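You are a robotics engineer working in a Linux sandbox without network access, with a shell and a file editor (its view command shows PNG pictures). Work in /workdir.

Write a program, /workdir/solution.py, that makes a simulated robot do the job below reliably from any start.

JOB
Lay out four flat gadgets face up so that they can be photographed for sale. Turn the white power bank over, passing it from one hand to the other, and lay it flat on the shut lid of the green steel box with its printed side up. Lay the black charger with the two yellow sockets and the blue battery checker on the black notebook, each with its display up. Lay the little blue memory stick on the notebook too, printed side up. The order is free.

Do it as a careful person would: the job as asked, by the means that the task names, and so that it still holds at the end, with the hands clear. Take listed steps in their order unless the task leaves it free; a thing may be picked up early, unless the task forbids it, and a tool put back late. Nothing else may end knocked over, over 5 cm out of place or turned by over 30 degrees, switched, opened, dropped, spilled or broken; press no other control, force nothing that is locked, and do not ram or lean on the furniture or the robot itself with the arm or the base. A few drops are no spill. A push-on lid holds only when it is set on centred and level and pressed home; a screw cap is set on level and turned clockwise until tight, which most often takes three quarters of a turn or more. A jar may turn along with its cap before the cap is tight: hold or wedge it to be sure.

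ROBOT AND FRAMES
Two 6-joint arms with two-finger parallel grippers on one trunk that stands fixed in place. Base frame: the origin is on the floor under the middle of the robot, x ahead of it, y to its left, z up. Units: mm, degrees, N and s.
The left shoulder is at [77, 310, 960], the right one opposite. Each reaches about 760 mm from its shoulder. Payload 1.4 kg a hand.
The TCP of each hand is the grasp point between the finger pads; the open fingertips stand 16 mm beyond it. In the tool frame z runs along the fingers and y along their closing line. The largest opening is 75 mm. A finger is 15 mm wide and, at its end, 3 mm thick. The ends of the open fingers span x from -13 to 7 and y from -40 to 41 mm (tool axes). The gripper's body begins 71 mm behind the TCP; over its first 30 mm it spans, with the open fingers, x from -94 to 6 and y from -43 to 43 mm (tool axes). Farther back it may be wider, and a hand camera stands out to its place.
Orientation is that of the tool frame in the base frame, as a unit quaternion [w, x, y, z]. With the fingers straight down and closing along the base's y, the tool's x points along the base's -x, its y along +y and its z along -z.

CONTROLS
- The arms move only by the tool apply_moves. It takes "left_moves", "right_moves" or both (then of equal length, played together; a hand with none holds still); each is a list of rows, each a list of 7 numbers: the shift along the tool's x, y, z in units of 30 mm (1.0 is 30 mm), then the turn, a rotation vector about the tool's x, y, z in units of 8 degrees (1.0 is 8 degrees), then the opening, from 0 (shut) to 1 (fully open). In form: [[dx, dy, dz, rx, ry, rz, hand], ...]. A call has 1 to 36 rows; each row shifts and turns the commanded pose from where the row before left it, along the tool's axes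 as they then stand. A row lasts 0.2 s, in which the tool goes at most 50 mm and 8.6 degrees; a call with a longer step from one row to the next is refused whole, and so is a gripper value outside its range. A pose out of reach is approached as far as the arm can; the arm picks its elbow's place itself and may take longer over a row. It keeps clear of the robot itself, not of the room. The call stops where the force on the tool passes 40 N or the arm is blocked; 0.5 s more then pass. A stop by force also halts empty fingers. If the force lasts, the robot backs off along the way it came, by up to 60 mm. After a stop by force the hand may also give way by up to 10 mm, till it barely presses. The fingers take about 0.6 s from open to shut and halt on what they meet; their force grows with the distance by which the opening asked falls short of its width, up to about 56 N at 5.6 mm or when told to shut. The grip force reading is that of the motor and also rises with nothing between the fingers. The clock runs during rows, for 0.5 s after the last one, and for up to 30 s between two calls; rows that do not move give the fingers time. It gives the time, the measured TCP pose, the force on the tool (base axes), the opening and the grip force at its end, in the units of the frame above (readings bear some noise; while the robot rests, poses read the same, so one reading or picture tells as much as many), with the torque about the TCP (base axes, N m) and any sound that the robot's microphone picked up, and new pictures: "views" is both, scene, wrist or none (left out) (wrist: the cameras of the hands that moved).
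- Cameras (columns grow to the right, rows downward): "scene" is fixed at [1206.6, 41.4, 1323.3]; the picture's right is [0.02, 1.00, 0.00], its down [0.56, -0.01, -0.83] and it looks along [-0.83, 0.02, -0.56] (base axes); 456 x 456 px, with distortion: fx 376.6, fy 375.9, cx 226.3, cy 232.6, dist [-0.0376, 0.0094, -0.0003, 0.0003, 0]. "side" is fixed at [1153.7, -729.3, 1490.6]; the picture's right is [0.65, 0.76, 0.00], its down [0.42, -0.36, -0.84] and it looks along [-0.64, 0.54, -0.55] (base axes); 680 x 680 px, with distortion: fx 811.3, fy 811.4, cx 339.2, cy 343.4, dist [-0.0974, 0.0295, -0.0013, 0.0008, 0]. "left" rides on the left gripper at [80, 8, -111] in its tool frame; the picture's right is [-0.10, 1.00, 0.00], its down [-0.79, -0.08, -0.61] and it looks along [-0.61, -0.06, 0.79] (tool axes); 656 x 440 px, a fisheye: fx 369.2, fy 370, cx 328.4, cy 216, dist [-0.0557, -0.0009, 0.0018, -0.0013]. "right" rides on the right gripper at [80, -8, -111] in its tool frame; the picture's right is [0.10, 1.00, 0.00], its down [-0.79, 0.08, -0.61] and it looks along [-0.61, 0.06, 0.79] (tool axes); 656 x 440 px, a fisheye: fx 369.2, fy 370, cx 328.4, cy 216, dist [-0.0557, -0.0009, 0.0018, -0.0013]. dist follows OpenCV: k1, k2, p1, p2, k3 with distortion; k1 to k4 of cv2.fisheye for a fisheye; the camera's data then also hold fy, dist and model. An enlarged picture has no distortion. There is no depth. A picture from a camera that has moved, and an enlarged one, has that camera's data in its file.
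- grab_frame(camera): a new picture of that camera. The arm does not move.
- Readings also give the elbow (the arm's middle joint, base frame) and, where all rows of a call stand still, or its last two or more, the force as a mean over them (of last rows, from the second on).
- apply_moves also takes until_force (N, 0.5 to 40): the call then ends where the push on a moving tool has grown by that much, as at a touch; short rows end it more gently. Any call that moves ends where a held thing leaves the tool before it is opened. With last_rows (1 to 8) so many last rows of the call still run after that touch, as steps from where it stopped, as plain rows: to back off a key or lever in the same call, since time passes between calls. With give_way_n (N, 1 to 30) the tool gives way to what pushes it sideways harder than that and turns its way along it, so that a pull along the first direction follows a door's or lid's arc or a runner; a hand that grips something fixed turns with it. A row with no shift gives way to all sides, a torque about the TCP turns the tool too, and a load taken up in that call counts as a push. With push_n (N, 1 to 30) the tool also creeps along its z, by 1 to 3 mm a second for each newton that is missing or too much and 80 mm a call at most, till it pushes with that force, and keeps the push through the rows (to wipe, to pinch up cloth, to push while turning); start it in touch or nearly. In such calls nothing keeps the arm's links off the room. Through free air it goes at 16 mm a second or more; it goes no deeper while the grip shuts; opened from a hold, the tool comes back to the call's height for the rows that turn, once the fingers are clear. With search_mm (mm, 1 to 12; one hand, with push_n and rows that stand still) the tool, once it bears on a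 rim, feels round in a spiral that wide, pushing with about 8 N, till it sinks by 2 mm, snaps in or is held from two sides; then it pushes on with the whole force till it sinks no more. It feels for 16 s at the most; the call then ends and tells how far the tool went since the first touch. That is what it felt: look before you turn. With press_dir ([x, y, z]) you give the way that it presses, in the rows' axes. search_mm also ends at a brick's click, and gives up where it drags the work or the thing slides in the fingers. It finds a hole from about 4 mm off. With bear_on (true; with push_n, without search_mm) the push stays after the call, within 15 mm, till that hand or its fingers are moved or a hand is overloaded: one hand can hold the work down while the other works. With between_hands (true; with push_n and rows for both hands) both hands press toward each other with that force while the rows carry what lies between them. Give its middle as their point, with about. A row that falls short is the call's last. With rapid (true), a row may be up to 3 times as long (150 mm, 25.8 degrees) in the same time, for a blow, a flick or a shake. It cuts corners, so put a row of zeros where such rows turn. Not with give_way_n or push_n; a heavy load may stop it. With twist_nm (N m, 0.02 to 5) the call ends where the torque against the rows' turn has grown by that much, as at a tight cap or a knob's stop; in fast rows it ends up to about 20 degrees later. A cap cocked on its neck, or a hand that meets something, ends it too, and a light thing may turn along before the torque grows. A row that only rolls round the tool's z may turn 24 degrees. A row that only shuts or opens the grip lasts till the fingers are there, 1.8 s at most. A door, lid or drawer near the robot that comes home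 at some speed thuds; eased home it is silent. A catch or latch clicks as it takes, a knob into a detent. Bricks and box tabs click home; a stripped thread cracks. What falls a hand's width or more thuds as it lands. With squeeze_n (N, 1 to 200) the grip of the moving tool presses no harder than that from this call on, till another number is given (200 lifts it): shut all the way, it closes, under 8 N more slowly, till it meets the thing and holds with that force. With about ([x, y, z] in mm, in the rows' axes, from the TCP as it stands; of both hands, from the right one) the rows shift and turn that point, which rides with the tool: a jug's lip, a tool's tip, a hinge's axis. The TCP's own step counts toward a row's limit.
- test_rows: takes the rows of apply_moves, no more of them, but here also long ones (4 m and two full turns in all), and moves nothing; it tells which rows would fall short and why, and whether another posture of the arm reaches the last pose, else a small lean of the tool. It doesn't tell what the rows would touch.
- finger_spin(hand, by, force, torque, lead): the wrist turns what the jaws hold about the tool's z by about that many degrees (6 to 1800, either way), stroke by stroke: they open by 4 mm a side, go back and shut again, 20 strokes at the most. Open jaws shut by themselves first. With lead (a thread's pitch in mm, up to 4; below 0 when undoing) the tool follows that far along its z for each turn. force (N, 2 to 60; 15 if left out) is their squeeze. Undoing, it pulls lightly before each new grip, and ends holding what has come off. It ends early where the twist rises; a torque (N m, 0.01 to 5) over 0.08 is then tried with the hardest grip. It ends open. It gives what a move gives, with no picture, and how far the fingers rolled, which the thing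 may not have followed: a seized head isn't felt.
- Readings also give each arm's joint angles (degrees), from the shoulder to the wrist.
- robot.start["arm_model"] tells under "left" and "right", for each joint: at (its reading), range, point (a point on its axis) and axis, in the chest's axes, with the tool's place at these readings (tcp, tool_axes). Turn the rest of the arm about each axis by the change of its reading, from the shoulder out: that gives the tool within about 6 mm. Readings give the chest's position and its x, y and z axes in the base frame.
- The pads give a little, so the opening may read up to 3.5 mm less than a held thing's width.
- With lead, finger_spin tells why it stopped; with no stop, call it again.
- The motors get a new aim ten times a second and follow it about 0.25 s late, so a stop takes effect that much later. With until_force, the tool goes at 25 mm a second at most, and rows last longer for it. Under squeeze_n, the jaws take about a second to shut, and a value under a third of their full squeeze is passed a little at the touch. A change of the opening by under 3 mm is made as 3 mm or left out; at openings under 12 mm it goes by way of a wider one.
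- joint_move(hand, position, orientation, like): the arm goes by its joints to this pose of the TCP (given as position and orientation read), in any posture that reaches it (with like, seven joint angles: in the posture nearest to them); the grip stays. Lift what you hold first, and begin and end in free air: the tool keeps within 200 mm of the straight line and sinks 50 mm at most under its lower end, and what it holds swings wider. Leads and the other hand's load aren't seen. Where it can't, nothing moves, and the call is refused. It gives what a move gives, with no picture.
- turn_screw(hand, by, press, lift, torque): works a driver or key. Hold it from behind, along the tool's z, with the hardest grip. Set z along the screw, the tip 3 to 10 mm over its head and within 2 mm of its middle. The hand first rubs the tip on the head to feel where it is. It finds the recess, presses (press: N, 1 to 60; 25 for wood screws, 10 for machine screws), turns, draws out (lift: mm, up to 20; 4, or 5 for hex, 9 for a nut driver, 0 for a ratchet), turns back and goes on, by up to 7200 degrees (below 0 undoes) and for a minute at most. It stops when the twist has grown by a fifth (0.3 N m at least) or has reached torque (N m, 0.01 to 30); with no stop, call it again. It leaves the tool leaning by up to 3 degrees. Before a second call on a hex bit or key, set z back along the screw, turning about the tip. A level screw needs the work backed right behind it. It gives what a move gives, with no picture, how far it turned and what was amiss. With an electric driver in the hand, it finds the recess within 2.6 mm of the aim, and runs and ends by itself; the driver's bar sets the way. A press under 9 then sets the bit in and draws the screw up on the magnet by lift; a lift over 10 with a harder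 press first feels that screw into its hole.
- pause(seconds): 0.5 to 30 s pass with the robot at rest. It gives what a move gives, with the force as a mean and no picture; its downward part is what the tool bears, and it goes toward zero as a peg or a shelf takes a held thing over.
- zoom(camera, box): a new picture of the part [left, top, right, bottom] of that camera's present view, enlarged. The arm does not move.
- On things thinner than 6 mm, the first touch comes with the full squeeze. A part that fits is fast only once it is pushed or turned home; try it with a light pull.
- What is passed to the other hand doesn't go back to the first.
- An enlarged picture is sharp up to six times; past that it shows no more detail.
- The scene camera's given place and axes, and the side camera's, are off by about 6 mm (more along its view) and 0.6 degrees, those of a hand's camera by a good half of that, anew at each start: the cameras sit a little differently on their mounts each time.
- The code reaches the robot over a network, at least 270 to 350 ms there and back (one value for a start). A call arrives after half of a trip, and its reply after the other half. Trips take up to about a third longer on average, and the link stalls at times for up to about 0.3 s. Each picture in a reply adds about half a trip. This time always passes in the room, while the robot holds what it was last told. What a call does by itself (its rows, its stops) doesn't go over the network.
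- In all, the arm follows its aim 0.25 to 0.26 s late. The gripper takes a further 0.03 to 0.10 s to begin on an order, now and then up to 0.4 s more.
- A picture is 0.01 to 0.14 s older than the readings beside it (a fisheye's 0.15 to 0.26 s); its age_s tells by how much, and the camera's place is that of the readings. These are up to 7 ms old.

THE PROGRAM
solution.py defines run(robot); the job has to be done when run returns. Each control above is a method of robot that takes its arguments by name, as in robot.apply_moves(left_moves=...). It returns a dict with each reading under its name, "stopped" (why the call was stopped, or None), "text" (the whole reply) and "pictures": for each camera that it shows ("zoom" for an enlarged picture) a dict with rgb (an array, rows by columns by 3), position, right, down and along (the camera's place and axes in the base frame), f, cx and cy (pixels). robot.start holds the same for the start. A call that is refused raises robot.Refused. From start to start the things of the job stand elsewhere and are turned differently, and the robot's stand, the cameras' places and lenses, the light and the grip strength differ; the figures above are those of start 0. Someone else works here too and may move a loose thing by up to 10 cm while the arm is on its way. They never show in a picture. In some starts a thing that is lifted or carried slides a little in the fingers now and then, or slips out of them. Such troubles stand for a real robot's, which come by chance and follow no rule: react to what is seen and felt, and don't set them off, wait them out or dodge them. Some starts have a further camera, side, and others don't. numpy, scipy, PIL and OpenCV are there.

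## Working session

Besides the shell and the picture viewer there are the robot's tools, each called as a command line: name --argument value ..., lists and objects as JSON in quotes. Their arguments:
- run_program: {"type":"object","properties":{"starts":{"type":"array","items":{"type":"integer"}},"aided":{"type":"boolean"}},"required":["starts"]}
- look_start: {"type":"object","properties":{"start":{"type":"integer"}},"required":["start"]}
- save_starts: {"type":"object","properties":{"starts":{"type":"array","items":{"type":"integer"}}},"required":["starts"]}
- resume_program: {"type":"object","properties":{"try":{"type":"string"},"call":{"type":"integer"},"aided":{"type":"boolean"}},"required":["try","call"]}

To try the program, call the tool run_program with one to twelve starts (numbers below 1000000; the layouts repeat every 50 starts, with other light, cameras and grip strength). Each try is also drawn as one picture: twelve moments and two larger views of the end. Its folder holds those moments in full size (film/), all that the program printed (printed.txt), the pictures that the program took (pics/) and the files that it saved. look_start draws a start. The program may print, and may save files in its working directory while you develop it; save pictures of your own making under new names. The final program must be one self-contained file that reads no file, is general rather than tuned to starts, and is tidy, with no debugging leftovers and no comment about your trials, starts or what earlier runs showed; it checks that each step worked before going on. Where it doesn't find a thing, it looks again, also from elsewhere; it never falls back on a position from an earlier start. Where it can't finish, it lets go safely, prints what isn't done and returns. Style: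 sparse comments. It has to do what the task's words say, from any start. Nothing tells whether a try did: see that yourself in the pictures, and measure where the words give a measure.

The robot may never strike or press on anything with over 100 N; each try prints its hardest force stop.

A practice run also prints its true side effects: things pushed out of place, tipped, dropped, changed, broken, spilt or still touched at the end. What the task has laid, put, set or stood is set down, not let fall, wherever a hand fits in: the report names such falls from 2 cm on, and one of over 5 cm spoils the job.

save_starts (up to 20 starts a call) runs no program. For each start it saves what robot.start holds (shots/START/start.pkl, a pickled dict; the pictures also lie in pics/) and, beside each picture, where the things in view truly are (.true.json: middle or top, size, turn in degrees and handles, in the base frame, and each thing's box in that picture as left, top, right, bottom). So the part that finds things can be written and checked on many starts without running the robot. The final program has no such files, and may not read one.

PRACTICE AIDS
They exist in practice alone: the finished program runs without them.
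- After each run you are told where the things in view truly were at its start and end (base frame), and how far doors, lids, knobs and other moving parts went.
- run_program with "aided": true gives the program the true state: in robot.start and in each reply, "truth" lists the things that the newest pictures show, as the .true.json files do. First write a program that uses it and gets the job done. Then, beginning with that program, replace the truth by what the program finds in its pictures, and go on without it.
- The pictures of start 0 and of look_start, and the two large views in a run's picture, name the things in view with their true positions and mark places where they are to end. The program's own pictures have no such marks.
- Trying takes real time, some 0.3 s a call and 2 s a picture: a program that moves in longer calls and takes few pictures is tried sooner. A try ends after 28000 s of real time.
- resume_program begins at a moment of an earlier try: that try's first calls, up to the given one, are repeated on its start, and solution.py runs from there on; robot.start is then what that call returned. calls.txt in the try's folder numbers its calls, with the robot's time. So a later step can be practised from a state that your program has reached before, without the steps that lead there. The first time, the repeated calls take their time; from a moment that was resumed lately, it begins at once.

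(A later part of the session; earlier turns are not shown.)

```bash
cd /workdir; sed -n '331,$p' src/f_job.py; cat dev/t19.py
```

```text
            T, _ = self.sight_held(left, kind, T, 3)
            for _ in range(4):
                left.go(T @ near, tolerance, 8)
                T, support = self.sight_held(left, kind, T, 2)
                if np.all(np.abs(left.error(T @ near)) < 1.3 * tolerance):
                    break
            right.check_load()
            if support < 0.3:
                raise Setback(f"the left hand doesn't see the {kind.name}")
            held = inv(right.pose) @ T
            left.descend(T @ taking, T[:3, 2])
            if (inv(right.pose @ held) @ left.pose)[2, 3] - taking[2, 3] < 4:
                left.set_width(0)
                if left.holds(kind):
                    T = right.pose @ held
                    left.take(kind, frame(taking[:3, :3], (inv(T) @ left.pose)[:3, 3] * [1, 0, 1]))
                    left.line(left.pose)
                    return T
                left.set_width(OPEN)
        raise Setback(f"the left hand's fingers don't get round the {kind.name}")

    def recover(self):
        """Frees the hands: an empty one draws back, a full one sets its load down on the table."""
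        for arm in sorted(self.arms, key=lambda arm: arm.load is not None):
            for attempt in range(3):
                try:
                    if arm.load and not arm.holds(arm.load.kind):
                        self.fallen.add(arm.load.kind)
                        arm.release(OPEN)
                    if arm.load and attempt < 2:
                        self.set_aside(arm, attempt > 0)
                    elif arm.load:
                        self.fallen.add(arm.load.kind)
                        arm.touch_down(shifted(arm.pose, (TABLE + 25 - arm.pose[2, 3]) * UP), 8)
                        arm.release(OPEN)
                    if distance(arm.pose, arm.rest) > 30:
                        arm.set_width(min(OPEN, arm.width + 12))
                        arm.line(shifted(arm.pose, 15 * UP - 30 * arm.pose[:3, 2]))
                        arm.travel(self.world, arm.rest, OPEN)
                    break
                except Setback as setback:
                    self.note(setback)

    def note(self, setback):
        print("Setback:", setback)
        if self.aim is not None:
            self.world.shunned.append(self.aim)
        self.aim = None

    # ---- steps

    def gadget_step(self, remaining):
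        world, arms = self.world, self.arms
        plan = plan_gadget(world, arms, remaining)
        if plan is None and any(self.free_up(kind) for kind in sorted(remaining, key=self.tries.__getitem__)):
            return
        for kind in GADGETS:
            laid = kind in world.poses and kind not in remaining and self.tries[kind] < MOST_TRIES / 2
            if laid and (plan is None or plan.cost >= NO_ROOM):
                other = plan_gadget(world, arms, [*remaining, kind])
                if other and other.cost < NO_ROOM and distance(other.target, world.poses[other.kind]) > 10:
                    plan = other
        self.subject = plan.kind if plan else min(remaining, key=self.tries.__getitem__)
        if plan is None:
            raise Setback(f"there is no way to take the {self.subject.name} to the notebook")
        self.pick(plan.arm, plan.kind, plan.grasp)
        self.lay(plan.arm, plan.target, plan.support)

    def free_up(self, kind):
        """Slides a thing that no hand can well take to where one can; tells whether it did."""
        world, (grasps, own), self.subject = self.world, grasps_of(kind), kind

        def pick_cost(poses):
            return np.min([world.pick_cost(arm, kind, poses[:, None], grasps) + own for arm in self.arms], (0, 2))

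        slide = pick_cost(world.poses[kind][None])[0] > 10 and plan_slide(world, self.arms, kind, pick_cost)
        if slide:
            self.slide(kind, *slide)
        return bool(slide)

    def bank_step(self):
        world, self.subject = self.world, BANK
        turned = self.passed and self.face_up[BANK]
        arm = self.left if turned else self.right
        if turned:
            along, tilts = spread(MIDDLE_GRIP, MIDDLE_GRIP), (10, 20, 27, 34)
        elif self.face_up[BANK]:
            along, tilts = (-END_GRIP,), (40, 45)
        else:
            along, tilts = (-MIDDLE_GRIP,), (10, 20, 27, 34)
        along, tilt, azimuth = grid(along, tilts, (0, 180)).T
        grasps, own = grasp_on(BANK, along, tilt, azimuth), ((tilt - np.mean(tilts)) / 15) ** 2
        cost = world.pick_cost(arm, BANK, world.poses[BANK], grasps) + own
        if cost.min() > 3 + 2 * self.tries[BANK] and not world.under(BANK, world.poses[BANK]):
            slide = plan_slide(world, self.arms if turned else [arm], BANK,
                               lambda poses: 3 * (world.pick_cost(arm, BANK, poses[:, None], grasps) + own).min(1))
            if slide:
                return self.slide(BANK, *slide)
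        if not np.isfinite(cost.min()):
            return self.bring_in_reach(arm, BANK, grasps[own.argmin()])
        self.pick(arm, BANK, grasps[cost.argmin()])
        if not turned:
            self.pass_over(BANK)
        yaw = 0 if self.left.load.grasp[0, 0] < 0 else 180
        self.lay(self.left, world.poses[BOX] @ flat(0, 5, (BOX.size[2] + BANK.size[2]) / 2 + 1, yaw), BOX)

    def bring_in_reach(self, arm, kind, grasp):
        world, (grasps, _) = self.world, grasps_of(kind)
        picking = np.array([world.pick_cost(either, kind, world.poses[kind], grasps) for either in self.arms])
        plan = plan_relay(world, self.arms, Carry(0, kind, arm, grasp, MIDDLE), picking)
        if plan:
            self.pick(plan.arm, kind, plan.grasp)
            self.lay(plan.arm, plan.target, None)
        elif not self.free_up(kind):
            raise Setback(f"the {arm.hand} hand can't get at the {kind.name}")

    def flaw(self, kind):
        """What is still amiss with a thing's place, or None."""
        for needed in (kind, GOALS[kind]):
            if needed not in self.world.poses:
                return f"the {needed.name} wasn't found"
        if not self.world.lies_on(kind, GOALS[kind], -4):
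            return f"the {kind.name} doesn't lie on the {GOALS[kind].name}"
        if kind is BANK and not (self.passed and self.face_up[kind]):
            return "the power bank isn't turned over from hand to hand"
        return f"the {kind.name} fell and wasn't set down again" if kind in self.fallen else None

    def step(self):
        """Looks, and does the next thing; tells whether there is anything left to try."""
        self.subject = self.aim = None
        self.survey()
        todo = [kind for kind in GOALS if self.flaw(kind) and self.tries[kind] < MOST_TRIES]
        ready = [kind for kind in todo if kind in self.world.poses and GOALS[kind] in self.world.poses]
        if any(kind in GADGETS for kind in ready):
            self.gadget_step([kind for kind in ready if kind in GADGETS])
        elif ready:
            self.bank_step()
        return bool(ready) or any(max(self.misses[kind], self.misses[GOALS[kind]]) < MOST_MISSES for kind in todo)

    def run(self):
        for _ in range(MOST_STEPS):
            try:
                if not self.step():
                    break
            except Setback as setback:
                self.note(setback)
                self.recover()
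            self.tries[self.subject] += 1
        self.recover()
        flaws = [*filter(None, map(self.flaw, GOALS)), *(f"the {k.name} lies face down" for k in GOALS if not self.face_up[k])]
        print("Not done: " + "; ".join(dict.fromkeys(flaws)) if flaws else "Done: all four things lie in their places.")


def run(robot):
    Job(robot).run()
from rp import *
np.set_printoptions(precision=1,suppress=True)
def score_of(view,seen,kind):
    if kind in (CHARGER,CHECKER): return lambda P: face_match(view,seen,kind,P,1.5)
    return lambda P: match(view,seen,kind,P)
def lean(view, seen, kind, T, base):
    """The best pose near T of a thing that has one edge on the ground and is propped on something."""
    def posed(by):
        P = flat(0, 0, 0, yaw_of(T) + by[..., 2]) @ frame(turn(stack(by[..., 3], by[..., 4], 0)))
        z = base + np.abs(P[..., 2, :3]) @ kind.size / 2 - 1
        ray = (T @ flat(by[..., 0], by[..., 1], 0, 0))[..., :3, 3] - view.eye
        return frame(P[..., :3, :3], view.eye + ray * ((z - view.eye[2]) / ray[..., 2])[..., None])
    step = np.array([6, 6, 6, 9, 8])
    by, _ = best_of(grid(*map(spread, step * [3, 3, 2, 5, 3], step)), lambda by: match(view, seen, kind, posed(by)))
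    for scale in (2, 2, 4):
        by, fit = best_of(by + grid(*[spread(1, 1)] * 5) * step / scale, lambda by: match(view, seen, kind, posed(by)))
    return posed(by), fit, by
def wire(im,v,k,T,c):
    h=np.array(k.size)/2; C=grid(*zip(-h,h))
    for a in C:
        for b in C:
            if np.count_nonzero(a-b)==1: 
                p=v.pixels(place(T,np.array([a,b]))); cv2.line(im,tuple((p[0]*2).astype(int).tolist()),tuple((p[1]*2).astype(int).tolist()),c,1)
ims=[]
for name,n in (('024/215',18),('022/165',20),('022/170',140),('024/218',20),('024/211',20),('023/204',21)):
    j=state(name,n); v=j.view; w=j.world; seen=j.unhidden(v,BANK)
    if name[-3:] in('215','165'): seen=v.seen
    c=candidates(v,seen,BANK); t=time.time(); T,fit,by=lean(v,seen,BANK,c[0][0],TABLE)
    print(name,'flat',c[0][0][:3,3],round(c[0][1],2),'lean',T[:3,3],by,round(fit,2),'%.1fs'%(time.time()-t))
    im=cv2.resize(v.rgb,None,fx=2,fy=2); wire(im,v,BANK,T,(255,0,0)); p=(v.pixels(T[None,:3,3])[0]*2).astype(int); ims.append(im[p[1]-220:p[1]+220,p[0]-220:p[0]+220])
save('a',sheet(ims,3))
```

run_program --starts '[30,31,32,33,34,35,36,37,38,39]'

```text
start 30: the program ran to its end; ended at 306 s after 173 calls; force stops 0; side effects: none; picture: runs/026_start30/film.png
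truly, at the start (base frame, mm): power bank middle [429.0, 92.0, 728.0], turned 87.0 degrees; battery box lid middle [419.0, 248.0, 792.0], turned to -0.0 degrees (shut 0.0, open 105.0); black dual charger middle [402.0, -344.0, 736.0], turned -90.0 degrees; notebook middle [578.0, -103.0, 726.0], turned -97.0 degrees; blue battery checker middle [294.0, 59.0, 729.0], turned -134.0 degrees; usb stick middle [425.0, -126.0, 724.0], turned -117.0 degrees; battery box catch middle [420.0, 167.0, 799.0], turned to 0.0 degrees (shut 0.0, open 90.0); battery checker socket middle [277.0, 76.0, 729.0], slid to -0.0 (shut 0.0, open 0.0); dual charger left socket middle [372.0, -330.0, 734.0], slid to -0.0 (shut 0.0, open 0.0); green steel battery box middle [420.0, 244.0, 757.0], turned 0.0 degrees; dual charger right socket middle [373.0, -358.0, 734.0], slid to -0.0 (shut 0.0, open 0.0); dual charger store key middle [387.0, -382.0, 753.0], slid to -0.0 (shut 0.0, open 2.0); dual charger start key middle [397.0, -382.0, 753.0], slid to -0.0 (shut 0.0, open 2.0); dual charger current roller middle [416.0, -382.0, 751.0], turned to -0.0 degrees (shut 0.0, open 360.0); dual charger power inlet middle [432.0, -363.0, 734.0], slid to -0.0 (shut 0.0, open 0.0); steel parts dish middle [605.0, -285.0, 741.0], turned -90.0 degrees
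truly, at the end (base frame, mm): power bank middle [430.0, 255.0, 801.0], turned -90.0 degrees; battery box lid middle [419.0, 248.0, 792.0], turned to -0.0 degrees (shut 0.0, open 105.0); black dual charger middle [592.0, -112.0, 749.0], turned 81.0 degrees; notebook middle [578.0, -103.0, 726.0], turned -97.0 degrees; blue battery checker middle [521.0, -78.0, 742.0], turned -98.0 degrees; usb stick middle [509.0, -143.0, 737.0], turned 173.0 degrees; battery box catch middle [420.0, 167.0, 799.0], turned to 0.0 degrees (shut 0.0, open 90.0); green steel battery box middle [420.0, 244.0, 757.0], turned 0.0 degrees; kitchen scale middle [380.0, -550.0, 729.0], turned -90.0 degrees; kitchen scale tare button middle [294.0, -605.0, 739.0], slid to -0.0 (shut 0.0, open 2.0); battery checker socket middle [496.0, -74.0, 742.0], slid to -0.0 (shut 0.0, open 0.0); blue flight battery middle [601.0, 278.0, 733.0], turned 3.0 degrees; sponge middle [585.0, 400.0, 736.0]
truly, parts that move: battery box lid turns from 0 (shut) to 105 (open) degrees: -0 at the start, -0 to -0 on the way, -0 at the end; battery box catch turns from 0 (shut) to 90 (open) degrees: 0 at the start, 0 to 0 on the way, 0 at the end; battery checker socket slides from 0 (shut) to 0 (open) mm: -0 at the start, -0 to 0.3 on the way, -0 at the end; dual charger left socket slides from 0 (shut) to 0 (open) mm: -0 at the start, -0 to -0 on the way, -0 at the end; dual charger right socket slides from 0 (shut) to 0 (open) mm: -0 at the start, -0 to 0.3 on the way, -0 at the end; dual charger store key slides from 0 (shut) to 2 (open) mm: -0 at the start, -0 to -0 on the way, -0 at the end; dual charger start key slides from 0 (shut) to 2 (open) mm: -0 at the start, -0 to -0 on the way, -0 at the end; dual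 charger current roller turns from 0 (shut) to 360 (open) degrees: -0 at the start, -0 to -0 on the way, -0 at the end
Setback: the left arm was stopped: stopped in row 11 (left hand): the held thing left the tool; the commanded pose is now the measured one
Done: all four things lie in their places.
calls 173 t 302

start 31: the program ran to its end; ended at 309 s after 202 calls; force stops 0; side effects: none; picture: runs/026_start31/film.png
truly, at the start (base frame, mm): power bank middle [479.0, 92.0, 728.0], turned 87.0 degrees; battery box lid middle [469.0, 248.0, 792.0], turned to -0.0 degrees (shut 0.0, open 105.0); black dual charger middle [389.0, -187.0, 736.0], turned -53.0 degrees; notebook middle [566.0, -79.0, 726.0], turned -179.0 degrees; blue battery checker middle [351.0, -42.0, 729.0], turned -121.0 degrees; usb stick middle [533.0, -313.0, 724.0], turned 97.0 degrees; dual charger store key middle [400.0, -226.0, 753.0], slid to -0.0 (shut 0.0, open 2.0); dual charger start key middle [407.0, -221.0, 753.0], slid to -0.0 (shut 0.0, open 2.0); dual charger current roller middle [423.0, -209.0, 751.0], turned to -0.0 degrees (shut 0.0, open 360.0); dual charger left socket middle [357.0, -193.0, 734.0], slid to -0.0 (shut 0.0, open 0.0); dual charger right socket middle [373.0, -216.0, 734.0], slid to -0.0 (shut 0.0, open 0.0); dual charger power inlet middle [424.0, -185.0, 734.0], slid to -0.0 (shut 0.0, open 0.0); battery checker socket middle [330.0, -29.0, 729.0], slid to -0.0 (shut 0.0, open 0.0); steel parts dish middle [655.0, -285.0, 741.0], turned -90.0 degrees; green steel battery box middle [470.0, 244.0, 757.0], turned 0.0 degrees; battery box catch middle [470.0, 167.0, 799.0], turned to 0.0 degrees (shut 0.0, open 90.0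)
truly, at the end (base frame, mm): power bank middle [462.0, 255.0, 801.0], turned -90.0 degrees; battery box lid middle [469.0, 248.0, 792.0], turned to -0.0 degrees (shut 0.0, open 105.0); black dual charger middle [555.0, -38.0, 749.0], turned 1.0 degrees; notebook middle [566.0, -79.0, 726.0], turned -179.0 degrees; blue battery checker middle [570.0, -129.0, 742.0], turned 91.0 degrees; usb stick middle [516.0, -121.0, 737.0], turned 91.0 degrees; battery box catch middle [470.0, 167.0, 799.0], turned to 0.0 degrees (shut 0.0, open 90.0); green steel battery box middle [470.0, 244.0, 757.0], turned 0.0 degrees; kitchen scale tare button middle [344.0, -605.0, 739.0], slid to -0.0 (shut 0.0, open 2.0); kitchen scale middle [430.0, -550.0, 729.0], turned -90.0 degrees
truly, parts that move: battery box lid turns from 0 (shut) to 105 (open) degrees: -0 at the start, -0 to -0 on the way, -0 at the end; dual charger store key slides from 0 (shut) to 2 (open) mm: -0 at the start, -0 to -0 on the way, -0 at the end; dual charger start key slides from 0 (shut) to 2 (open) mm: -0 at the start, -0 to -0 on the way, -0 at the end; dual charger current roller turns from 0 (shut) to 360 (open) degrees: -0 at the start, -0 to -0 on the way, -0 at the end; dual charger left socket slides from 0 (shut) to 0 (open) mm: -0 at the start, -0 to -0 on the way, -0 at the end; dual charger right socket slides from 0 (shut) to 0 (open) mm: -0 at the start, -0 to -0 on the way, -0 at the end; dual charger power inlet slides from 0 (shut) to 0 (open) mm: -0 at the start, -0 to -0 on the way, -0 at the end; battery checker socket slides from 0 (shut) to 0 (open) mm: -0 at the start, -0 to 0.3 on the way, -0 at the end
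Setback: the right arm was stopped: stopped in row 7 (right hand): the held thing left the tool; the commanded pose is now the measured one
Done: all four things lie in their places.
calls 202 t 304

start 32: the program ran to its end; ended at 348 s after 204 calls; force stops 0; side effects: none; picture: runs/026_start32/film.png
truly, at the start (base frame, mm): power bank middle [429.0, 142.0, 728.0], turned 87.0 degrees; battery box lid middle [419.0, 298.0, 792.0], turned to -0.0 degrees (shut 0.0, open 105.0); black dual charger middle [396.0, -137.0, 736.0], turned -90.0 degrees; notebook middle [613.0, -7.0, 726.0], turned 84.0 degrees; blue battery checker middle [306.0, 74.0, 729.0], turned 27.0 degrees; usb stick middle [447.0, -288.0, 724.0], turned -28.0 degrees; battery box catch middle [420.0, 217.0, 799.0], turned to 0.0 degrees (shut 0.0, open 90.0); dual charger store key middle [381.0, -175.0, 753.0], slid to -0.0 (shut 0.0, open 2.0); dual charger start key middle [390.0, -175.0, 753.0], slid to -0.0 (shut 0.0, open 2.0); green steel battery box middle [420.0, 294.0, 757.0], turned 0.0 degrees; dual charger right socket middle [366.0, -151.0, 734.0], slid to -0.0 (shut 0.0, open 0.0); dual charger left socket middle [366.0, -123.0, 734.0], slid to -0.0 (shut 0.0, open 0.0); dual charger current roller middle [410.0, -175.0, 751.0], turned to -0.0 degrees (shut 0.0, open 360.0); battery checker socket middle [317.0, 52.0, 729.0], slid to -0.0 (shut 0.0, open 0.0); dual charger power inlet middle [425.0, -157.0, 734.0], slid to -0.0 (shut 0.0, open 0.0); orange flight battery middle [601.0, 198.0, 733.0], turned 1.0 degrees
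truly, at the end (base frame, mm): power bank middle [421.0, 304.0, 801.0], turned -90.0 degrees; battery box lid middle [419.0, 298.0, 792.0], turned to -0.0 degrees (shut 0.0, open 105.0); black dual charger middle [652.0, -39.0, 749.0], turned -4.0 degrees; notebook middle [613.0, -7.0, 726.0], turned 84.0 degrees; blue battery checker middle [550.0, 19.0, 742.0], turned 84.0 degrees; usb stick middle [549.0, -48.0, 737.0], turned -6.0 degrees; battery box catch middle [420.0, 217.0, 799.0], turned to 0.0 degrees (shut 0.0, open 90.0); green steel battery box middle [420.0, 294.0, 757.0], turned 0.0 degrees; kitchen scale middle [380.0, -500.0, 729.0], turned -90.0 degrees; kitchen scale tare button middle [294.0, -555.0, 739.0], slid to -0.0 (shut 0.0, open 2.0); green flight battery middle [601.0, 262.0, 733.0], turned -2.0 degrees; blue flight battery middle [601.0, 328.0, 733.0], turned 3.0 degrees; orange flight battery middle [601.0, 198.0, 733.0], turned 1.0 degrees; steel parts dish middle [605.0, -235.0, 741.0], turned -90.0 degrees
truly, parts that move: battery box lid turns from 0 (shut) to 105 (open) degrees: -0 at the start, -0 to -0 on the way, -0 at the end; battery box catch turns from 0 (shut) to 90 (open) degrees: 0 at the start, 0 to 0 on the way, 0 at the end; dual charger store key slides from 0 (shut) to 2 (open) mm: -0 at the start, -0 to -0 on the way, -0 at the end; dual charger start key slides from 0 (shut) to 2 (open) mm: -0 at the start, -0 to -0 on the way, -0 at the end; dual charger right socket slides from 0 (shut) to 0 (open) mm: -0 at the start, -0 to -0 on the way, -0 at the end; dual charger left socket slides from 0 (shut) to 0 (open) mm: -0 at the start, -0 to -0 on the way, -0 at the end; dual charger current roller turns from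 0 (shut) to 360 (open) degrees: -0 at the start, -0 to -0 on the way, -0 at the end; battery checker socket slides from 0 (shut) to 0 (open) mm: -0 at the start, -0 to 0.3 on the way, -0 at the end
Setback: the charger isn't where it was
Setback: the charger slid in the fingers
Setback: the left arm was stopped: stopped in row 5 (left hand): the held thing left the tool; the commanded pose is now the measured one
Done: all four things lie in their places.
calls 204 t 343

start 33: the program ran to its end; ended at 280 s after 184 calls; force stops 0; side effects: none; picture: runs/026_start33/film.png
truly, at the start (base frame, mm): power bank middle [429.0, 92.0, 728.0], turned 87.0 degrees; battery box lid middle [419.0, 248.0, 792.0], turned to -0.0 degrees (shut 0.0, open 105.0); black dual charger middle [387.0, -242.0, 736.0], turned 137.0 degrees; notebook middle [615.0, -119.0, 726.0], turned 91.0 degrees; blue battery checker middle [340.0, -45.0, 729.0], turned -135.0 degrees; usb stick middle [389.0, -346.0, 724.0], turned 33.0 degrees; battery box catch middle [420.0, 167.0, 799.0], turned to 0.0 degrees (shut 0.0, open 90.0); dual charger current roller middle [350.0, -226.0, 751.0], turned to -0.0 degrees (shut 0.0, open 360.0); dual charger start key middle [363.0, -212.0, 753.0], slid to -0.0 (shut 0.0, open 2.0); dual charger store key middle [370.0, -205.0, 753.0], slid to -0.0 (shut 0.0, open 2.0); dual charger left socket middle [418.0, -230.0, 734.0], slid to -0.0 (shut 0.0, open 0.0); dual charger power inlet middle [352.0, -250.0, 734.0], slid to -0.0 (shut 0.0, open 0.0); dual charger right socket middle [397.0, -211.0, 734.0], slid to -0.0 (shut 0.0, open 0.0); battery checker socket middle [323.0, -27.0, 729.0], slid to -0.0 (shut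 0.0, open 0.0); green steel battery box middle [420.0, 244.0, 757.0], turned 0.0 degrees; steel parts dish middle [605.0, -285.0, 741.0], turned -90.0 degrees
truly, at the end (base frame, mm): power bank middle [415.0, 254.0, 801.0], turned -89.0 degrees; battery box lid middle [419.0, 248.0, 792.0], turned to -0.0 degrees (shut 0.0, open 105.0); black dual charger middle [651.0, -141.0, 749.0], turned -180.0 degrees; notebook middle [615.0, -119.0, 726.0], turned 91.0 degrees; blue battery checker middle [547.0, -99.0, 742.0], turned 91.0 degrees; usb stick middle [558.0, -165.0, 737.0], turned 1.0 degrees; battery box catch middle [420.0, 167.0, 799.0], turned to 0.0 degrees (shut 0.0, open 90.0); green steel battery box middle [420.0, 244.0, 757.0], turned 0.0 degrees; kitchen scale middle [380.0, -550.0, 729.0], turned -90.0 degrees; kitchen scale tare button middle [294.0, -605.0, 739.0], slid to -0.0 (shut 0.0, open 2.0); blue flight battery middle [601.0, 279.0, 733.0], turned 3.0 degrees; green flight battery middle [601.0, 213.0, 733.0], turned -2.0 degrees; sponge middle [585.0, 400.0, 736.0]; steel parts dish middle [605.0, -285.0, 741.0], turned -90.0 degrees
truly, parts that move: battery box lid turns from 0 (shut) to 105 (open) degrees: -0 at the start, -0 to -0 on the way, -0 at the end; battery box catch turns from 0 (shut) to 90 (open) degrees: 0 at the start, 0 to 0 on the way, 0 at the end; dual charger current roller turns from 0 (shut) to 360 (open) degrees: -0 at the start, -0 to -0 on the way, -0 at the end; dual charger start key slides from 0 (shut) to 2 (open) mm: -0 at the start, -0 to -0 on the way, -0 at the end; dual charger store key slides from 0 (shut) to 2 (open) mm: -0 at the start, -0 to -0 on the way, -0 at the end; dual charger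 left socket slides from 0 (shut) to 0 (open) mm: -0 at the start, -0 to 0.3 on the way, -0 at the end; dual charger power inlet slides from 0 (shut) to 0 (open) mm: -0 at the start, -0 to -0 on the way, -0 at the end; dual charger right socket slides from 0 (shut) to 0 (open) mm: -0 at the start, -0 to 0.3 on the way, -0 at the end
Done: all four things lie in their places.
calls 184 t 271

start 34: the program ran to its end; ended at 318 s after 190 calls; force stops 0; side effects: none; picture: runs/026_start34/film.png
truly, at the start (base frame, mm): power bank middle [479.0, 142.0, 728.0], turned 87.0 degrees; battery box lid middle [469.0, 298.0, 792.0], turned to -0.0 degrees (shut 0.0, open 105.0); black dual charger middle [363.0, -278.0, 736.0], turned -33.0 degrees; notebook middle [694.0, -35.0, 726.0], turned 179.0 degrees; blue battery checker middle [496.0, 53.0, 729.0], turned 2.0 degrees; usb stick middle [522.0, -338.0, 724.0], turned 69.0 degrees; dual charger current roller middle [402.0, -287.0, 751.0], turned to -0.0 degrees (shut 0.0, open 360.0); dual charger start key middle [392.0, -303.0, 753.0], slid to -0.0 (shut 0.0, open 2.0); dual charger power inlet middle [395.0, -264.0, 734.0], slid to -0.0 (shut 0.0, open 0.0); dual charger store key middle [387.0, -311.0, 753.0], slid to -0.0 (shut 0.0, open 2.0); battery checker socket middle [496.0, 28.0, 729.0], slid to -0.0 (shut 0.0, open 0.0); green steel battery box middle [470.0, 294.0, 757.0], turned 0.0 degrees; battery box catch middle [470.0, 217.0, 799.0], turned to 0.0 degrees (shut 0.0, open 90.0); steel parts dish middle [655.0, -235.0, 741.0], turned -90.0 degrees; kitchen scale middle [430.0, -500.0, 729.0], turned -90.0 degrees; kitchen scale tare button middle [344.0, -555.0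, 739.0], slid to -0.0 (shut 0.0, open 2.0)
truly, at the end (base frame, mm): power bank middle [464.0, 310.0, 801.0], turned -90.0 degrees; battery box lid middle [469.0, 298.0, 792.0], turned to -0.0 degrees (shut 0.0, open 105.0); black dual charger middle [687.0, -59.0, 749.0], turned -1.0 degrees; notebook middle [694.0, -35.0, 726.0], turned 179.0 degrees; blue battery checker middle [674.0, 34.0, 742.0], turned -1.0 degrees; usb stick middle [666.0, -119.0, 737.0], turned -1.0 degrees; battery box catch middle [470.0, 217.0, 799.0], turned to 0.0 degrees (shut 0.0, open 90.0); green steel battery box middle [470.0, 294.0, 757.0], turned 0.0 degrees; kitchen scale tare button middle [344.0, -555.0, 739.0], slid to -0.0 (shut 0.0, open 2.0); kitchen scale middle [430.0, -500.0, 729.0], turned -90.0 degrees
truly, parts that move: battery box lid turns from 0 (shut) to 105 (open) degrees: -0 at the start, -0 to -0 on the way, -0 at the end; dual charger current roller turns from 0 (shut) to 360 (open) degrees: -0 at the start, -0 to -0 on the way, -0 at the end; dual charger start key slides from 0 (shut) to 2 (open) mm: -0 at the start, -0 to -0 on the way, -0 at the end; dual charger power inlet slides from 0 (shut) to 0 (open) mm: -0 at the start, -0 to -0 on the way, -0 at the end; dual charger store key slides from 0 (shut) to 2 (open) mm: -0 at the start, -0 to -0 on the way, -0 at the end; battery checker socket slides from 0 (shut) to 0 (open) mm: -0 at the start, -0 to 0.3 on the way, -0 at the end; battery box catch turns from 0 (shut) to 90 (open) degrees: 0 at the start, 0 to 0 on the way, 0 at the end; kitchen scale tare button slides from 0 (shut) to 2 (open) mm: -0 at the start, -0 to -0 on the way, -0 at the end
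Done: all four things lie in their places.
calls 190 t 312

start 35: the program ran to its end; ended at 275 s after 160 calls; force stops 0; side effects: none; picture: runs/026_start35/film.png
truly, at the start (base frame, mm): power bank middle [479.0, 92.0, 728.0], turned 87.0 degrees; battery box lid middle [469.0, 248.0, 792.0], turned to -0.0 degrees (shut 0.0, open 105.0); black dual charger middle [376.0, -300.0, 736.0], turned -55.0 degrees; notebook middle [590.0, -120.0, 726.0], turned -90.0 degrees; blue battery checker middle [427.0, -3.0, 729.0], turned -83.0 degrees; usb stick middle [484.0, -346.0, 724.0], turned 112.0 degrees; dual charger start key middle [393.0, -334.0, 753.0], slid to -0.0 (shut 0.0, open 2.0); dual charger current roller middle [409.0, -323.0, 751.0], turned to -0.0 degrees (shut 0.0, open 360.0); dual charger store key middle [386.0, -340.0, 753.0], slid to -0.0 (shut 0.0, open 2.0); dual charger power inlet middle [411.0, -299.0, 734.0], slid to -0.0 (shut 0.0, open 0.0); battery checker socket middle [403.0, -5.0, 729.0], slid to -0.0 (shut 0.0, open 0.0); lid middle [635.0, 630.0, 930.0], turned -90.0 degrees; mug middle [635.0, 510.0, 767.0], turned 30.0 degrees; green steel battery box middle [470.0, 244.0, 757.0], turned 0.0 degrees; water bottle middle [635.0, 630.0, 826.0], turned -90.0 degrees; sponge middle [635.0, 400.0, 736.0]
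truly, at the end (base frame, mm): power bank middle [468.0, 252.0, 801.0], turned -88.0 degrees; battery box lid middle [469.0, 248.0, 792.0], turned to -0.0 degrees (shut 0.0, open 105.0); black dual charger middle [621.0, -145.0, 749.0], turned 0.0 degrees; notebook middle [590.0, -120.0, 726.0], turned -90.0 degrees; blue battery checker middle [522.0, -142.0, 742.0], turned 90.0 degrees; usb stick middle [540.0, -76.0, 737.0], turned -180.0 degrees; battery box catch middle [470.0, 167.0, 799.0], turned to 0.0 degrees (shut 0.0, open 90.0); green steel battery box middle [470.0, 244.0, 757.0], turned 0.0 degrees; kitchen scale tare button middle [344.0, -605.0, 739.0], slid to -0.0 (shut 0.0, open 2.0); kitchen scale middle [430.0, -550.0, 729.0], turned -90.0 degrees; battery checker socket middle [547.0, -142.0, 742.0], slid to -0.0 (shut 0.0, open 0.0)
truly, parts that move: battery box lid turns from 0 (shut) to 105 (open) degrees: -0 at the start, -0 to -0 on the way, -0 at the end; dual charger start key slides from 0 (shut) to 2 (open) mm: -0 at the start, -0 to -0 on the way, -0 at the end; dual charger current roller turns from 0 (shut) to 360 (open) degrees: -0 at the start, -0 to -0 on the way, -0 at the end; dual charger store key slides from 0 (shut) to 2 (open) mm: -0 at the start, -0 to -0 on the way, -0 at the end; dual charger power inlet slides from 0 (shut) to 0 (open) mm: -0 at the start, -0 to -0 on the way, -0 at the end; battery checker socket slides from 0 (shut) to 0 (open) mm: -0 at the start, -0 to 0.3 on the way, -0 at the end; battery box catch turns from 0 (shut) to 90 (open) degrees: 0 at the start, 0 to 0 on the way, 0 at the end; kitchen scale tare button slides from 0 (shut) to 2 (open) mm: -0 at the start, -0 to -0 on the way, -0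 at the end
Done: all four things lie in their places.
calls 160 t 269

start 36: the program ran to its end; ended at 252 s after 144 calls; force stops 0; side effects: none; picture: runs/026_start36/film.png
truly, at the start (base frame, mm): power bank middle [379.0, 142.0, 728.0], turned 87.0 degrees; battery box lid middle [369.0, 298.0, 792.0], turned to -0.0 degrees (shut 0.0, open 105.0); black dual charger middle [269.0, -167.0, 736.0], turned -34.0 degrees; notebook middle [534.0, 12.0, 726.0], turned 91.0 degrees; blue battery checker middle [309.0, 28.0, 729.0], turned 64.0 degrees; usb stick middle [374.0, -287.0, 724.0], turned -171.0 degrees; dual charger current roller middle [308.0, -177.0, 751.0], turned to -0.0 degrees (shut 0.0, open 360.0); battery box catch middle [370.0, 217.0, 799.0], turned to 0.0 degrees (shut 0.0, open 90.0); dual charger start key middle [297.0, -193.0, 753.0], slid to -0.0 (shut 0.0, open 2.0); dual charger store key middle [292.0, -201.0, 753.0], slid to -0.0 (shut 0.0, open 2.0); dual charger power inlet middle [302.0, -154.0, 734.0], slid to -0.0 (shut 0.0, open 0.0); battery checker socket middle [331.0, 17.0, 729.0], slid to -0.0 (shut 0.0, open 0.0); green steel battery box middle [370.0, 294.0, 757.0], turned 0.0 degrees; purple flight battery middle [551.0, 132.0, 733.0], turned -4.0 degrees; orange flight battery middle [551.0, 198.0, 733.0], turned 1.0 degrees; steel parts dish middle [555.0, -235.0, 741.0], turned -90.0 degrees
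truly, at the end (base frame, mm): power bank middle [367.0, 302.0, 801.0], turned -90.0 degrees; battery box lid middle [369.0, 298.0, 792.0], turned to -0.0 degrees (shut 0.0, open 105.0); black dual charger middle [487.0, 7.0, 749.0], turned -89.0 degrees; notebook middle [534.0, 12.0, 726.0], turned 91.0 degrees; blue battery checker middle [574.0, 34.0, 742.0], turned -179.0 degrees; usb stick middle [574.0, -33.0, 737.0], turned -180.0 degrees; battery box catch middle [370.0, 217.0, 799.0], turned to 0.0 degrees (shut 0.0, open 90.0); green steel battery box middle [370.0, 294.0, 757.0], turned 0.0 degrees; kitchen scale middle [330.0, -500.0, 729.0], turned -90.0 degrees; kitchen scale tare button middle [244.0, -555.0, 739.0], slid to -0.0 (shut 0.0, open 2.0); green flight battery middle [551.0, 262.0, 733.0], turned -2.0 degrees; blue flight battery middle [551.0, 328.0, 733.0], turned 3.0 degrees; orange flight battery middle [551.0, 198.0, 733.0], turned 1.0 degrees; steel parts dish middle [555.0, -235.0, 741.0], turned -90.0 degrees; sponge middle [535.0, 450.0, 736.0]; dual charger store key middle [473.0, -32.0, 766.0], slid to -0.0 (shut 0.0, open 2.0)
truly, parts that move: battery box lid turns from 0 (shut) to 105 (open) degrees: -0 at the start, -0 to -0 on the way, -0 at the end; dual charger current roller turns from 0 (shut) to 360 (open) degrees: -0 at the start, -0 to -0 on the way, -0 at the end; battery box catch turns from 0 (shut) to 90 (open) degrees: 0 at the start, 0 to 0 on the way, 0 at the end; dual charger start key slides from 0 (shut) to 2 (open) mm: -0 at the start, -0 to -0 on the way, -0 at the end; dual charger store key slides from 0 (shut) to 2 (open) mm: -0 at the start, -0 to -0 on the way, -0 at the end; dual charger power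 inlet slides from 0 (shut) to 0 (open) mm: -0 at the start, -0 to 0.3 on the way, -0 at the end; battery checker socket slides from 0 (shut) to 0 (open) mm: -0 at the start, -0 to 0.3 on the way, -0 at the end; kitchen scale tare button slides from 0 (shut) to 2 (open) mm: -0 at the start, -0 to -0 on the way, -0 at the end
Done: all four things lie in their places.
calls 144 t 246

start 37: the program ran to its end; ended at 241 s after 145 calls; force stops 0; side effects: none; picture: runs/026_start37/film.png
truly, at the start (base frame, mm): power bank middle [429.0, 42.0, 728.0], turned 87.0 degrees; battery box lid middle [419.0, 198.0, 792.0], turned to -0.0 degrees (shut 0.0, open 105.0); black dual charger middle [387.0, -261.0, 736.0], turned 123.0 degrees; notebook middle [628.0, -121.0, 726.0], turned -61.0 degrees; blue battery checker middle [418.0, -60.0, 729.0], turned -51.0 degrees; usb stick middle [398.0, -383.0, 724.0], turned -165.0 degrees; dual charger current roller middle [354.0, -237.0, 751.0], turned to -0.0 degrees (shut 0.0, open 360.0); dual charger right socket middle [404.0, -234.0, 734.0], slid to -0.0 (shut 0.0, open 0.0); dual charger left socket middle [419.0, -257.0, 734.0], slid to -0.0 (shut 0.0, open 0.0); battery checker socket middle [399.0, -75.0, 729.0], slid to -0.0 (shut 0.0, open 0.0); lid middle [585.0, 580.0, 930.0], turned -90.0 degrees; green steel battery box middle [420.0, 194.0, 757.0], turned 0.0 degrees; mug middle [585.0, 460.0, 767.0], turned 30.0 degrees; water bottle middle [585.0, 580.0, 826.0], turned -90.0 degrees; battery box catch middle [420.0, 117.0, 799.0], turned to 0.0 degrees (shut 0.0, open 90.0); sponge middle [585.0, 350.0, 736.0]
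truly, at the end (base frame, mm): power bank middle [417.0, 203.0, 801.0], turned -90.0 degrees; battery box lid middle [419.0, 198.0, 792.0], turned to -0.0 degrees (shut 0.0, open 105.0); black dual charger middle [659.0, -121.0, 749.0], turned -152.0 degrees; notebook middle [628.0, -121.0, 726.0], turned -61.0 degrees; blue battery checker middle [580.0, -173.0, 742.0], turned 119.0 degrees; usb stick middle [560.0, -104.0, 737.0], turned -151.0 degrees; battery box catch middle [420.0, 117.0, 799.0], turned to 0.0 degrees (shut 0.0, open 90.0); green steel battery box middle [420.0, 194.0, 757.0], turned 0.0 degrees; kitchen scale middle [380.0, -600.0, 729.0], turned -90.0 degrees; kitchen scale tare button middle [294.0, -655.0, 739.0], slid to -0.0 (shut 0.0, open 2.0); sponge middle [585.0, 350.0, 736.0]; mug middle [585.0, 460.0, 767.0], turned 30.0 degrees; blue flight battery middle [601.0, 228.0, 733.0], turned 3.0 degrees; steel parts dish middle [605.0, -335.0, 741.0], turned -90.0 degrees
truly, parts that move: battery box lid turns from 0 (shut) to 105 (open) degrees: -0 at the start, -0 to -0 on the way, -0 at the end; dual charger current roller turns from 0 (shut) to 360 (open) degrees: -0 at the start, -0 to -0 on the way, -0 at the end; dual charger right socket slides from 0 (shut) to 0 (open) mm: -0 at the start, -0 to 0.1 on the way, -0 at the end; dual charger left socket slides from 0 (shut) to 0 (open) mm: -0 at the start, -0 to 0.3 on the way, -0 at the end; battery checker socket slides from 0 (shut) to 0 (open) mm: -0 at the start, -0 to 0.3 on the way, -0 at the end; battery box catch turns from 0 (shut) to 90 (open) degrees: 0 at the start, 0 to 0 on the way, 0 at the end; kitchen scale tare button slides from 0 (shut) to 2 (open) mm: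 -0 at the start, -0 to -0 on the way, -0 at the end; dual charger start key slides from 0 (shut) to 2 (open) mm: -0 at the start, -0 to -0 on the way, -0 at the end
Done: all four things lie in their places.
calls 145 t 236

start 38: the program ran to its end; ended at 242 s after 147 calls; force stops 0; side effects: none; picture: runs/026_start38/film.png
truly, at the start (base frame, mm): power bank middle [379.0, 142.0, 728.0], turned 87.0 degrees; battery box lid middle [369.0, 298.0, 792.0], turned to -0.0 degrees (shut 0.0, open 105.0); black dual charger middle [330.0, -88.0, 736.0], turned 58.0 degrees; notebook middle [591.0, -37.0, 726.0], turned -80.0 degrees; blue battery checker middle [270.0, 106.0, 729.0], turned 87.0 degrees; usb stick middle [423.0, -189.0, 724.0], turned 143.0 degrees; dual charger start key middle [355.0, -59.0, 753.0], slid to -0.0 (shut 0.0, open 2.0); dual charger current roller middle [339.0, -48.0, 751.0], turned to -0.0 degrees (shut 0.0, open 360.0); dual charger store key middle [363.0, -64.0, 753.0], slid to -0.0 (shut 0.0, open 2.0); dual charger power inlet middle [316.0, -56.0, 734.0], slid to -0.0 (shut 0.0, open 0.0); dual charger right socket middle [362.0, -92.0, 734.0], slid to -0.0 (shut 0.0, open 0.0); dual charger left socket middle [347.0, -116.0, 734.0], slid to -0.0 (shut 0.0, open 0.0); battery box catch middle [370.0, 217.0, 799.0], turned to 0.0 degrees (shut 0.0, open 90.0); battery checker socket middle [294.0, 104.0, 729.0], slid to -0.0 (shut 0.0, open 0.0); green steel battery box middle [370.0, 294.0, 757.0], turned 0.0 degrees; steel parts dish middle [555.0, -235.0, 741.0], turned -90.0 degrees
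truly, at the end (base frame, mm): power bank middle [369.0, 305.0, 801.0], turned -89.0 degrees; battery box lid middle [369.0, 298.0, 792.0], turned to -0.0 degrees (shut 0.0, open 105.0); black dual charger middle [620.0, -60.0, 749.0], turned 9.0 degrees; notebook middle [591.0, -37.0, 726.0], turned -80.0 degrees; blue battery checker middle [527.0, -69.0, 742.0], turned 100.0 degrees; usb stick middle [529.0, -3.0, 737.0], turned -170.0 degrees; battery box catch middle [370.0, 217.0, 799.0], turned to 0.0 degrees (shut 0.0, open 90.0); green steel battery box middle [370.0, 294.0, 757.0], turned 0.0 degrees; kitchen scale middle [330.0, -500.0, 729.0], turned -90.0 degrees; kitchen scale tare button middle [244.0, -555.0, 739.0], slid to -0.0 (shut 0.0, open 2.0); blue flight battery middle [551.0, 329.0, 733.0], turned 3.0 degrees; green flight battery middle [551.0, 263.0, 733.0], turned -2.0 degrees; orange flight battery middle [551.0, 198.0, 733.0], turned 1.0 degrees; steel parts dish middle [555.0, -235.0, 741.0], turned -90.0 degrees; sponge middle [535.0, 450.0, 736.0]; purple flight battery middle [551.0, 132.0, 733.0], turned -4.0 degrees
truly, parts that move: battery box lid turns from 0 (shut) to 105 (open) degrees: -0 at the start, -0 to -0 on the way, -0 at the end; dual charger start key slides from 0 (shut) to 2 (open) mm: -0 at the start, -0 to -0 on the way, -0 at the end; dual charger current roller turns from 0 (shut) to 360 (open) degrees: -0 at the start, -0 to -0 on the way, -0 at the end; dual charger store key slides from 0 (shut) to 2 (open) mm: -0 at the start, -0 to -0 on the way, -0 at the end; dual charger power inlet slides from 0 (shut) to 0 (open) mm: -0 at the start, -0 to -0 on the way, -0 at the end; dual charger right socket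 slides from 0 (shut) to 0 (open) mm: -0 at the start, -0 to -0 on the way, -0 at the end; dual charger left socket slides from 0 (shut) to 0 (open) mm: -0 at the start, -0 to 0.3 on the way, -0 at the end; battery box catch turns from 0 (shut) to 90 (open) degrees: 0 at the start, 0 to 0 on the way, 0 at the end
Done: all four things lie in their places.
calls 147 t 238

start 39: the program ran to its end; ended at 255 s after 153 calls; force stops 0; side effects: none; picture: runs/026_start39/film.png
truly, at the start (base frame, mm): power bank middle [429.0, 92.0, 728.0], turned 87.0 degrees; battery box lid middle [419.0, 248.0, 792.0], turned to -0.0 degrees (shut 0.0, open 105.0); black dual charger middle [350.0, -345.0, 736.0], turned -36.0 degrees; notebook middle [583.0, -86.0, 726.0], turned 92.0 degrees; blue battery checker middle [334.0, -21.0, 729.0], turned 27.0 degrees; usb stick middle [429.0, -220.0, 724.0], turned 104.0 degrees; battery box catch middle [420.0, 167.0, 799.0], turned to 0.0 degrees (shut 0.0, open 90.0); battery checker socket middle [345.0, -43.0, 729.0], slid to -0.0 (shut 0.0, open 0.0); dual charger power inlet middle [383.0, -333.0, 734.0], slid to -0.0 (shut 0.0, open 0.0); dual charger current roller middle [389.0, -356.0, 751.0], turned to -0.0 degrees (shut 0.0, open 360.0); dual charger start key middle [377.0, -372.0, 753.0], slid to -0.0 (shut 0.0, open 2.0); green steel battery box middle [420.0, 244.0, 757.0], turned 0.0 degrees; dual charger store key middle [372.0, -380.0, 753.0], slid to -0.0 (shut 0.0, open 2.0); steel parts dish middle [605.0, -285.0, 741.0], turned -90.0 degrees; purple flight battery middle [601.0, 82.0, 733.0], turned -4.0 degrees; orange flight battery middle [601.0, 148.0, 733.0], turned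 1.0 degrees
truly, at the end (base frame, mm): power bank middle [420.0, 257.0, 801.0], turned -89.0 degrees; battery box lid middle [419.0, 248.0, 792.0], turned to -0.0 degrees (shut 0.0, open 105.0); black dual charger middle [615.0, -107.0, 749.0], turned 2.0 degrees; notebook middle [583.0, -86.0, 726.0], turned 92.0 degrees; blue battery checker middle [514.0, -104.0, 742.0], turned 92.0 degrees; usb stick middle [552.0, -35.0, 737.0], turned 2.0 degrees; battery box catch middle [420.0, 167.0, 799.0], turned to 0.0 degrees (shut 0.0, open 90.0); green steel battery box middle [420.0, 244.0, 757.0], turned 0.0 degrees; kitchen scale middle [380.0, -550.0, 729.0], turned -90.0 degrees; kitchen scale tare button middle [294.0, -605.0, 739.0], slid to -0.0 (shut 0.0, open 2.0); blue flight battery middle [601.0, 278.0, 733.0], turned 3.0 degrees; battery checker socket middle [538.0, -104.0, 742.0], slid to -0.0 (shut 0.0, open 0.0); sponge middle [585.0, 400.0, 736.0]; green flight battery middle [601.0, 212.0, 733.0], turned -2.0 degrees; steel parts dish middle [605.0, -285.0, 741.0], turned -90.0 degrees
truly, parts that move: battery box lid turns from 0 (shut) to 105 (open) degrees: -0 at the start, -0 to -0 on the way, -0 at the end; battery box catch turns from 0 (shut) to 90 (open) degrees: 0 at the start, 0 to 0 on the way, 0 at the end; battery checker socket slides from 0 (shut) to 0 (open) mm: -0 at the start, -0 to 0.3 on the way, -0 at the end; dual charger power inlet slides from 0 (shut) to 0 (open) mm: -0 at the start, -0 to -0 on the way, -0 at the end; dual charger current roller turns from 0 (shut) to 360 (open) degrees: -0 at the start, -0 to -0 on the way, -0 at the end; dual charger start key slides from 0 (shut) to 2 (open) mm: -0 at the start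, -0 to -0 on the way, -0 at the end; dual charger store key slides from 0 (shut) to 2 (open) mm: -0 at the start, -0 to -0 on the way, -0 at the end; kitchen scale tare button slides from 0 (shut) to 2 (open) mm: -0 at the start, -0 to -0 on the way, -0 at the end
Done: all four things lie in their places.
calls 153 t 250
```

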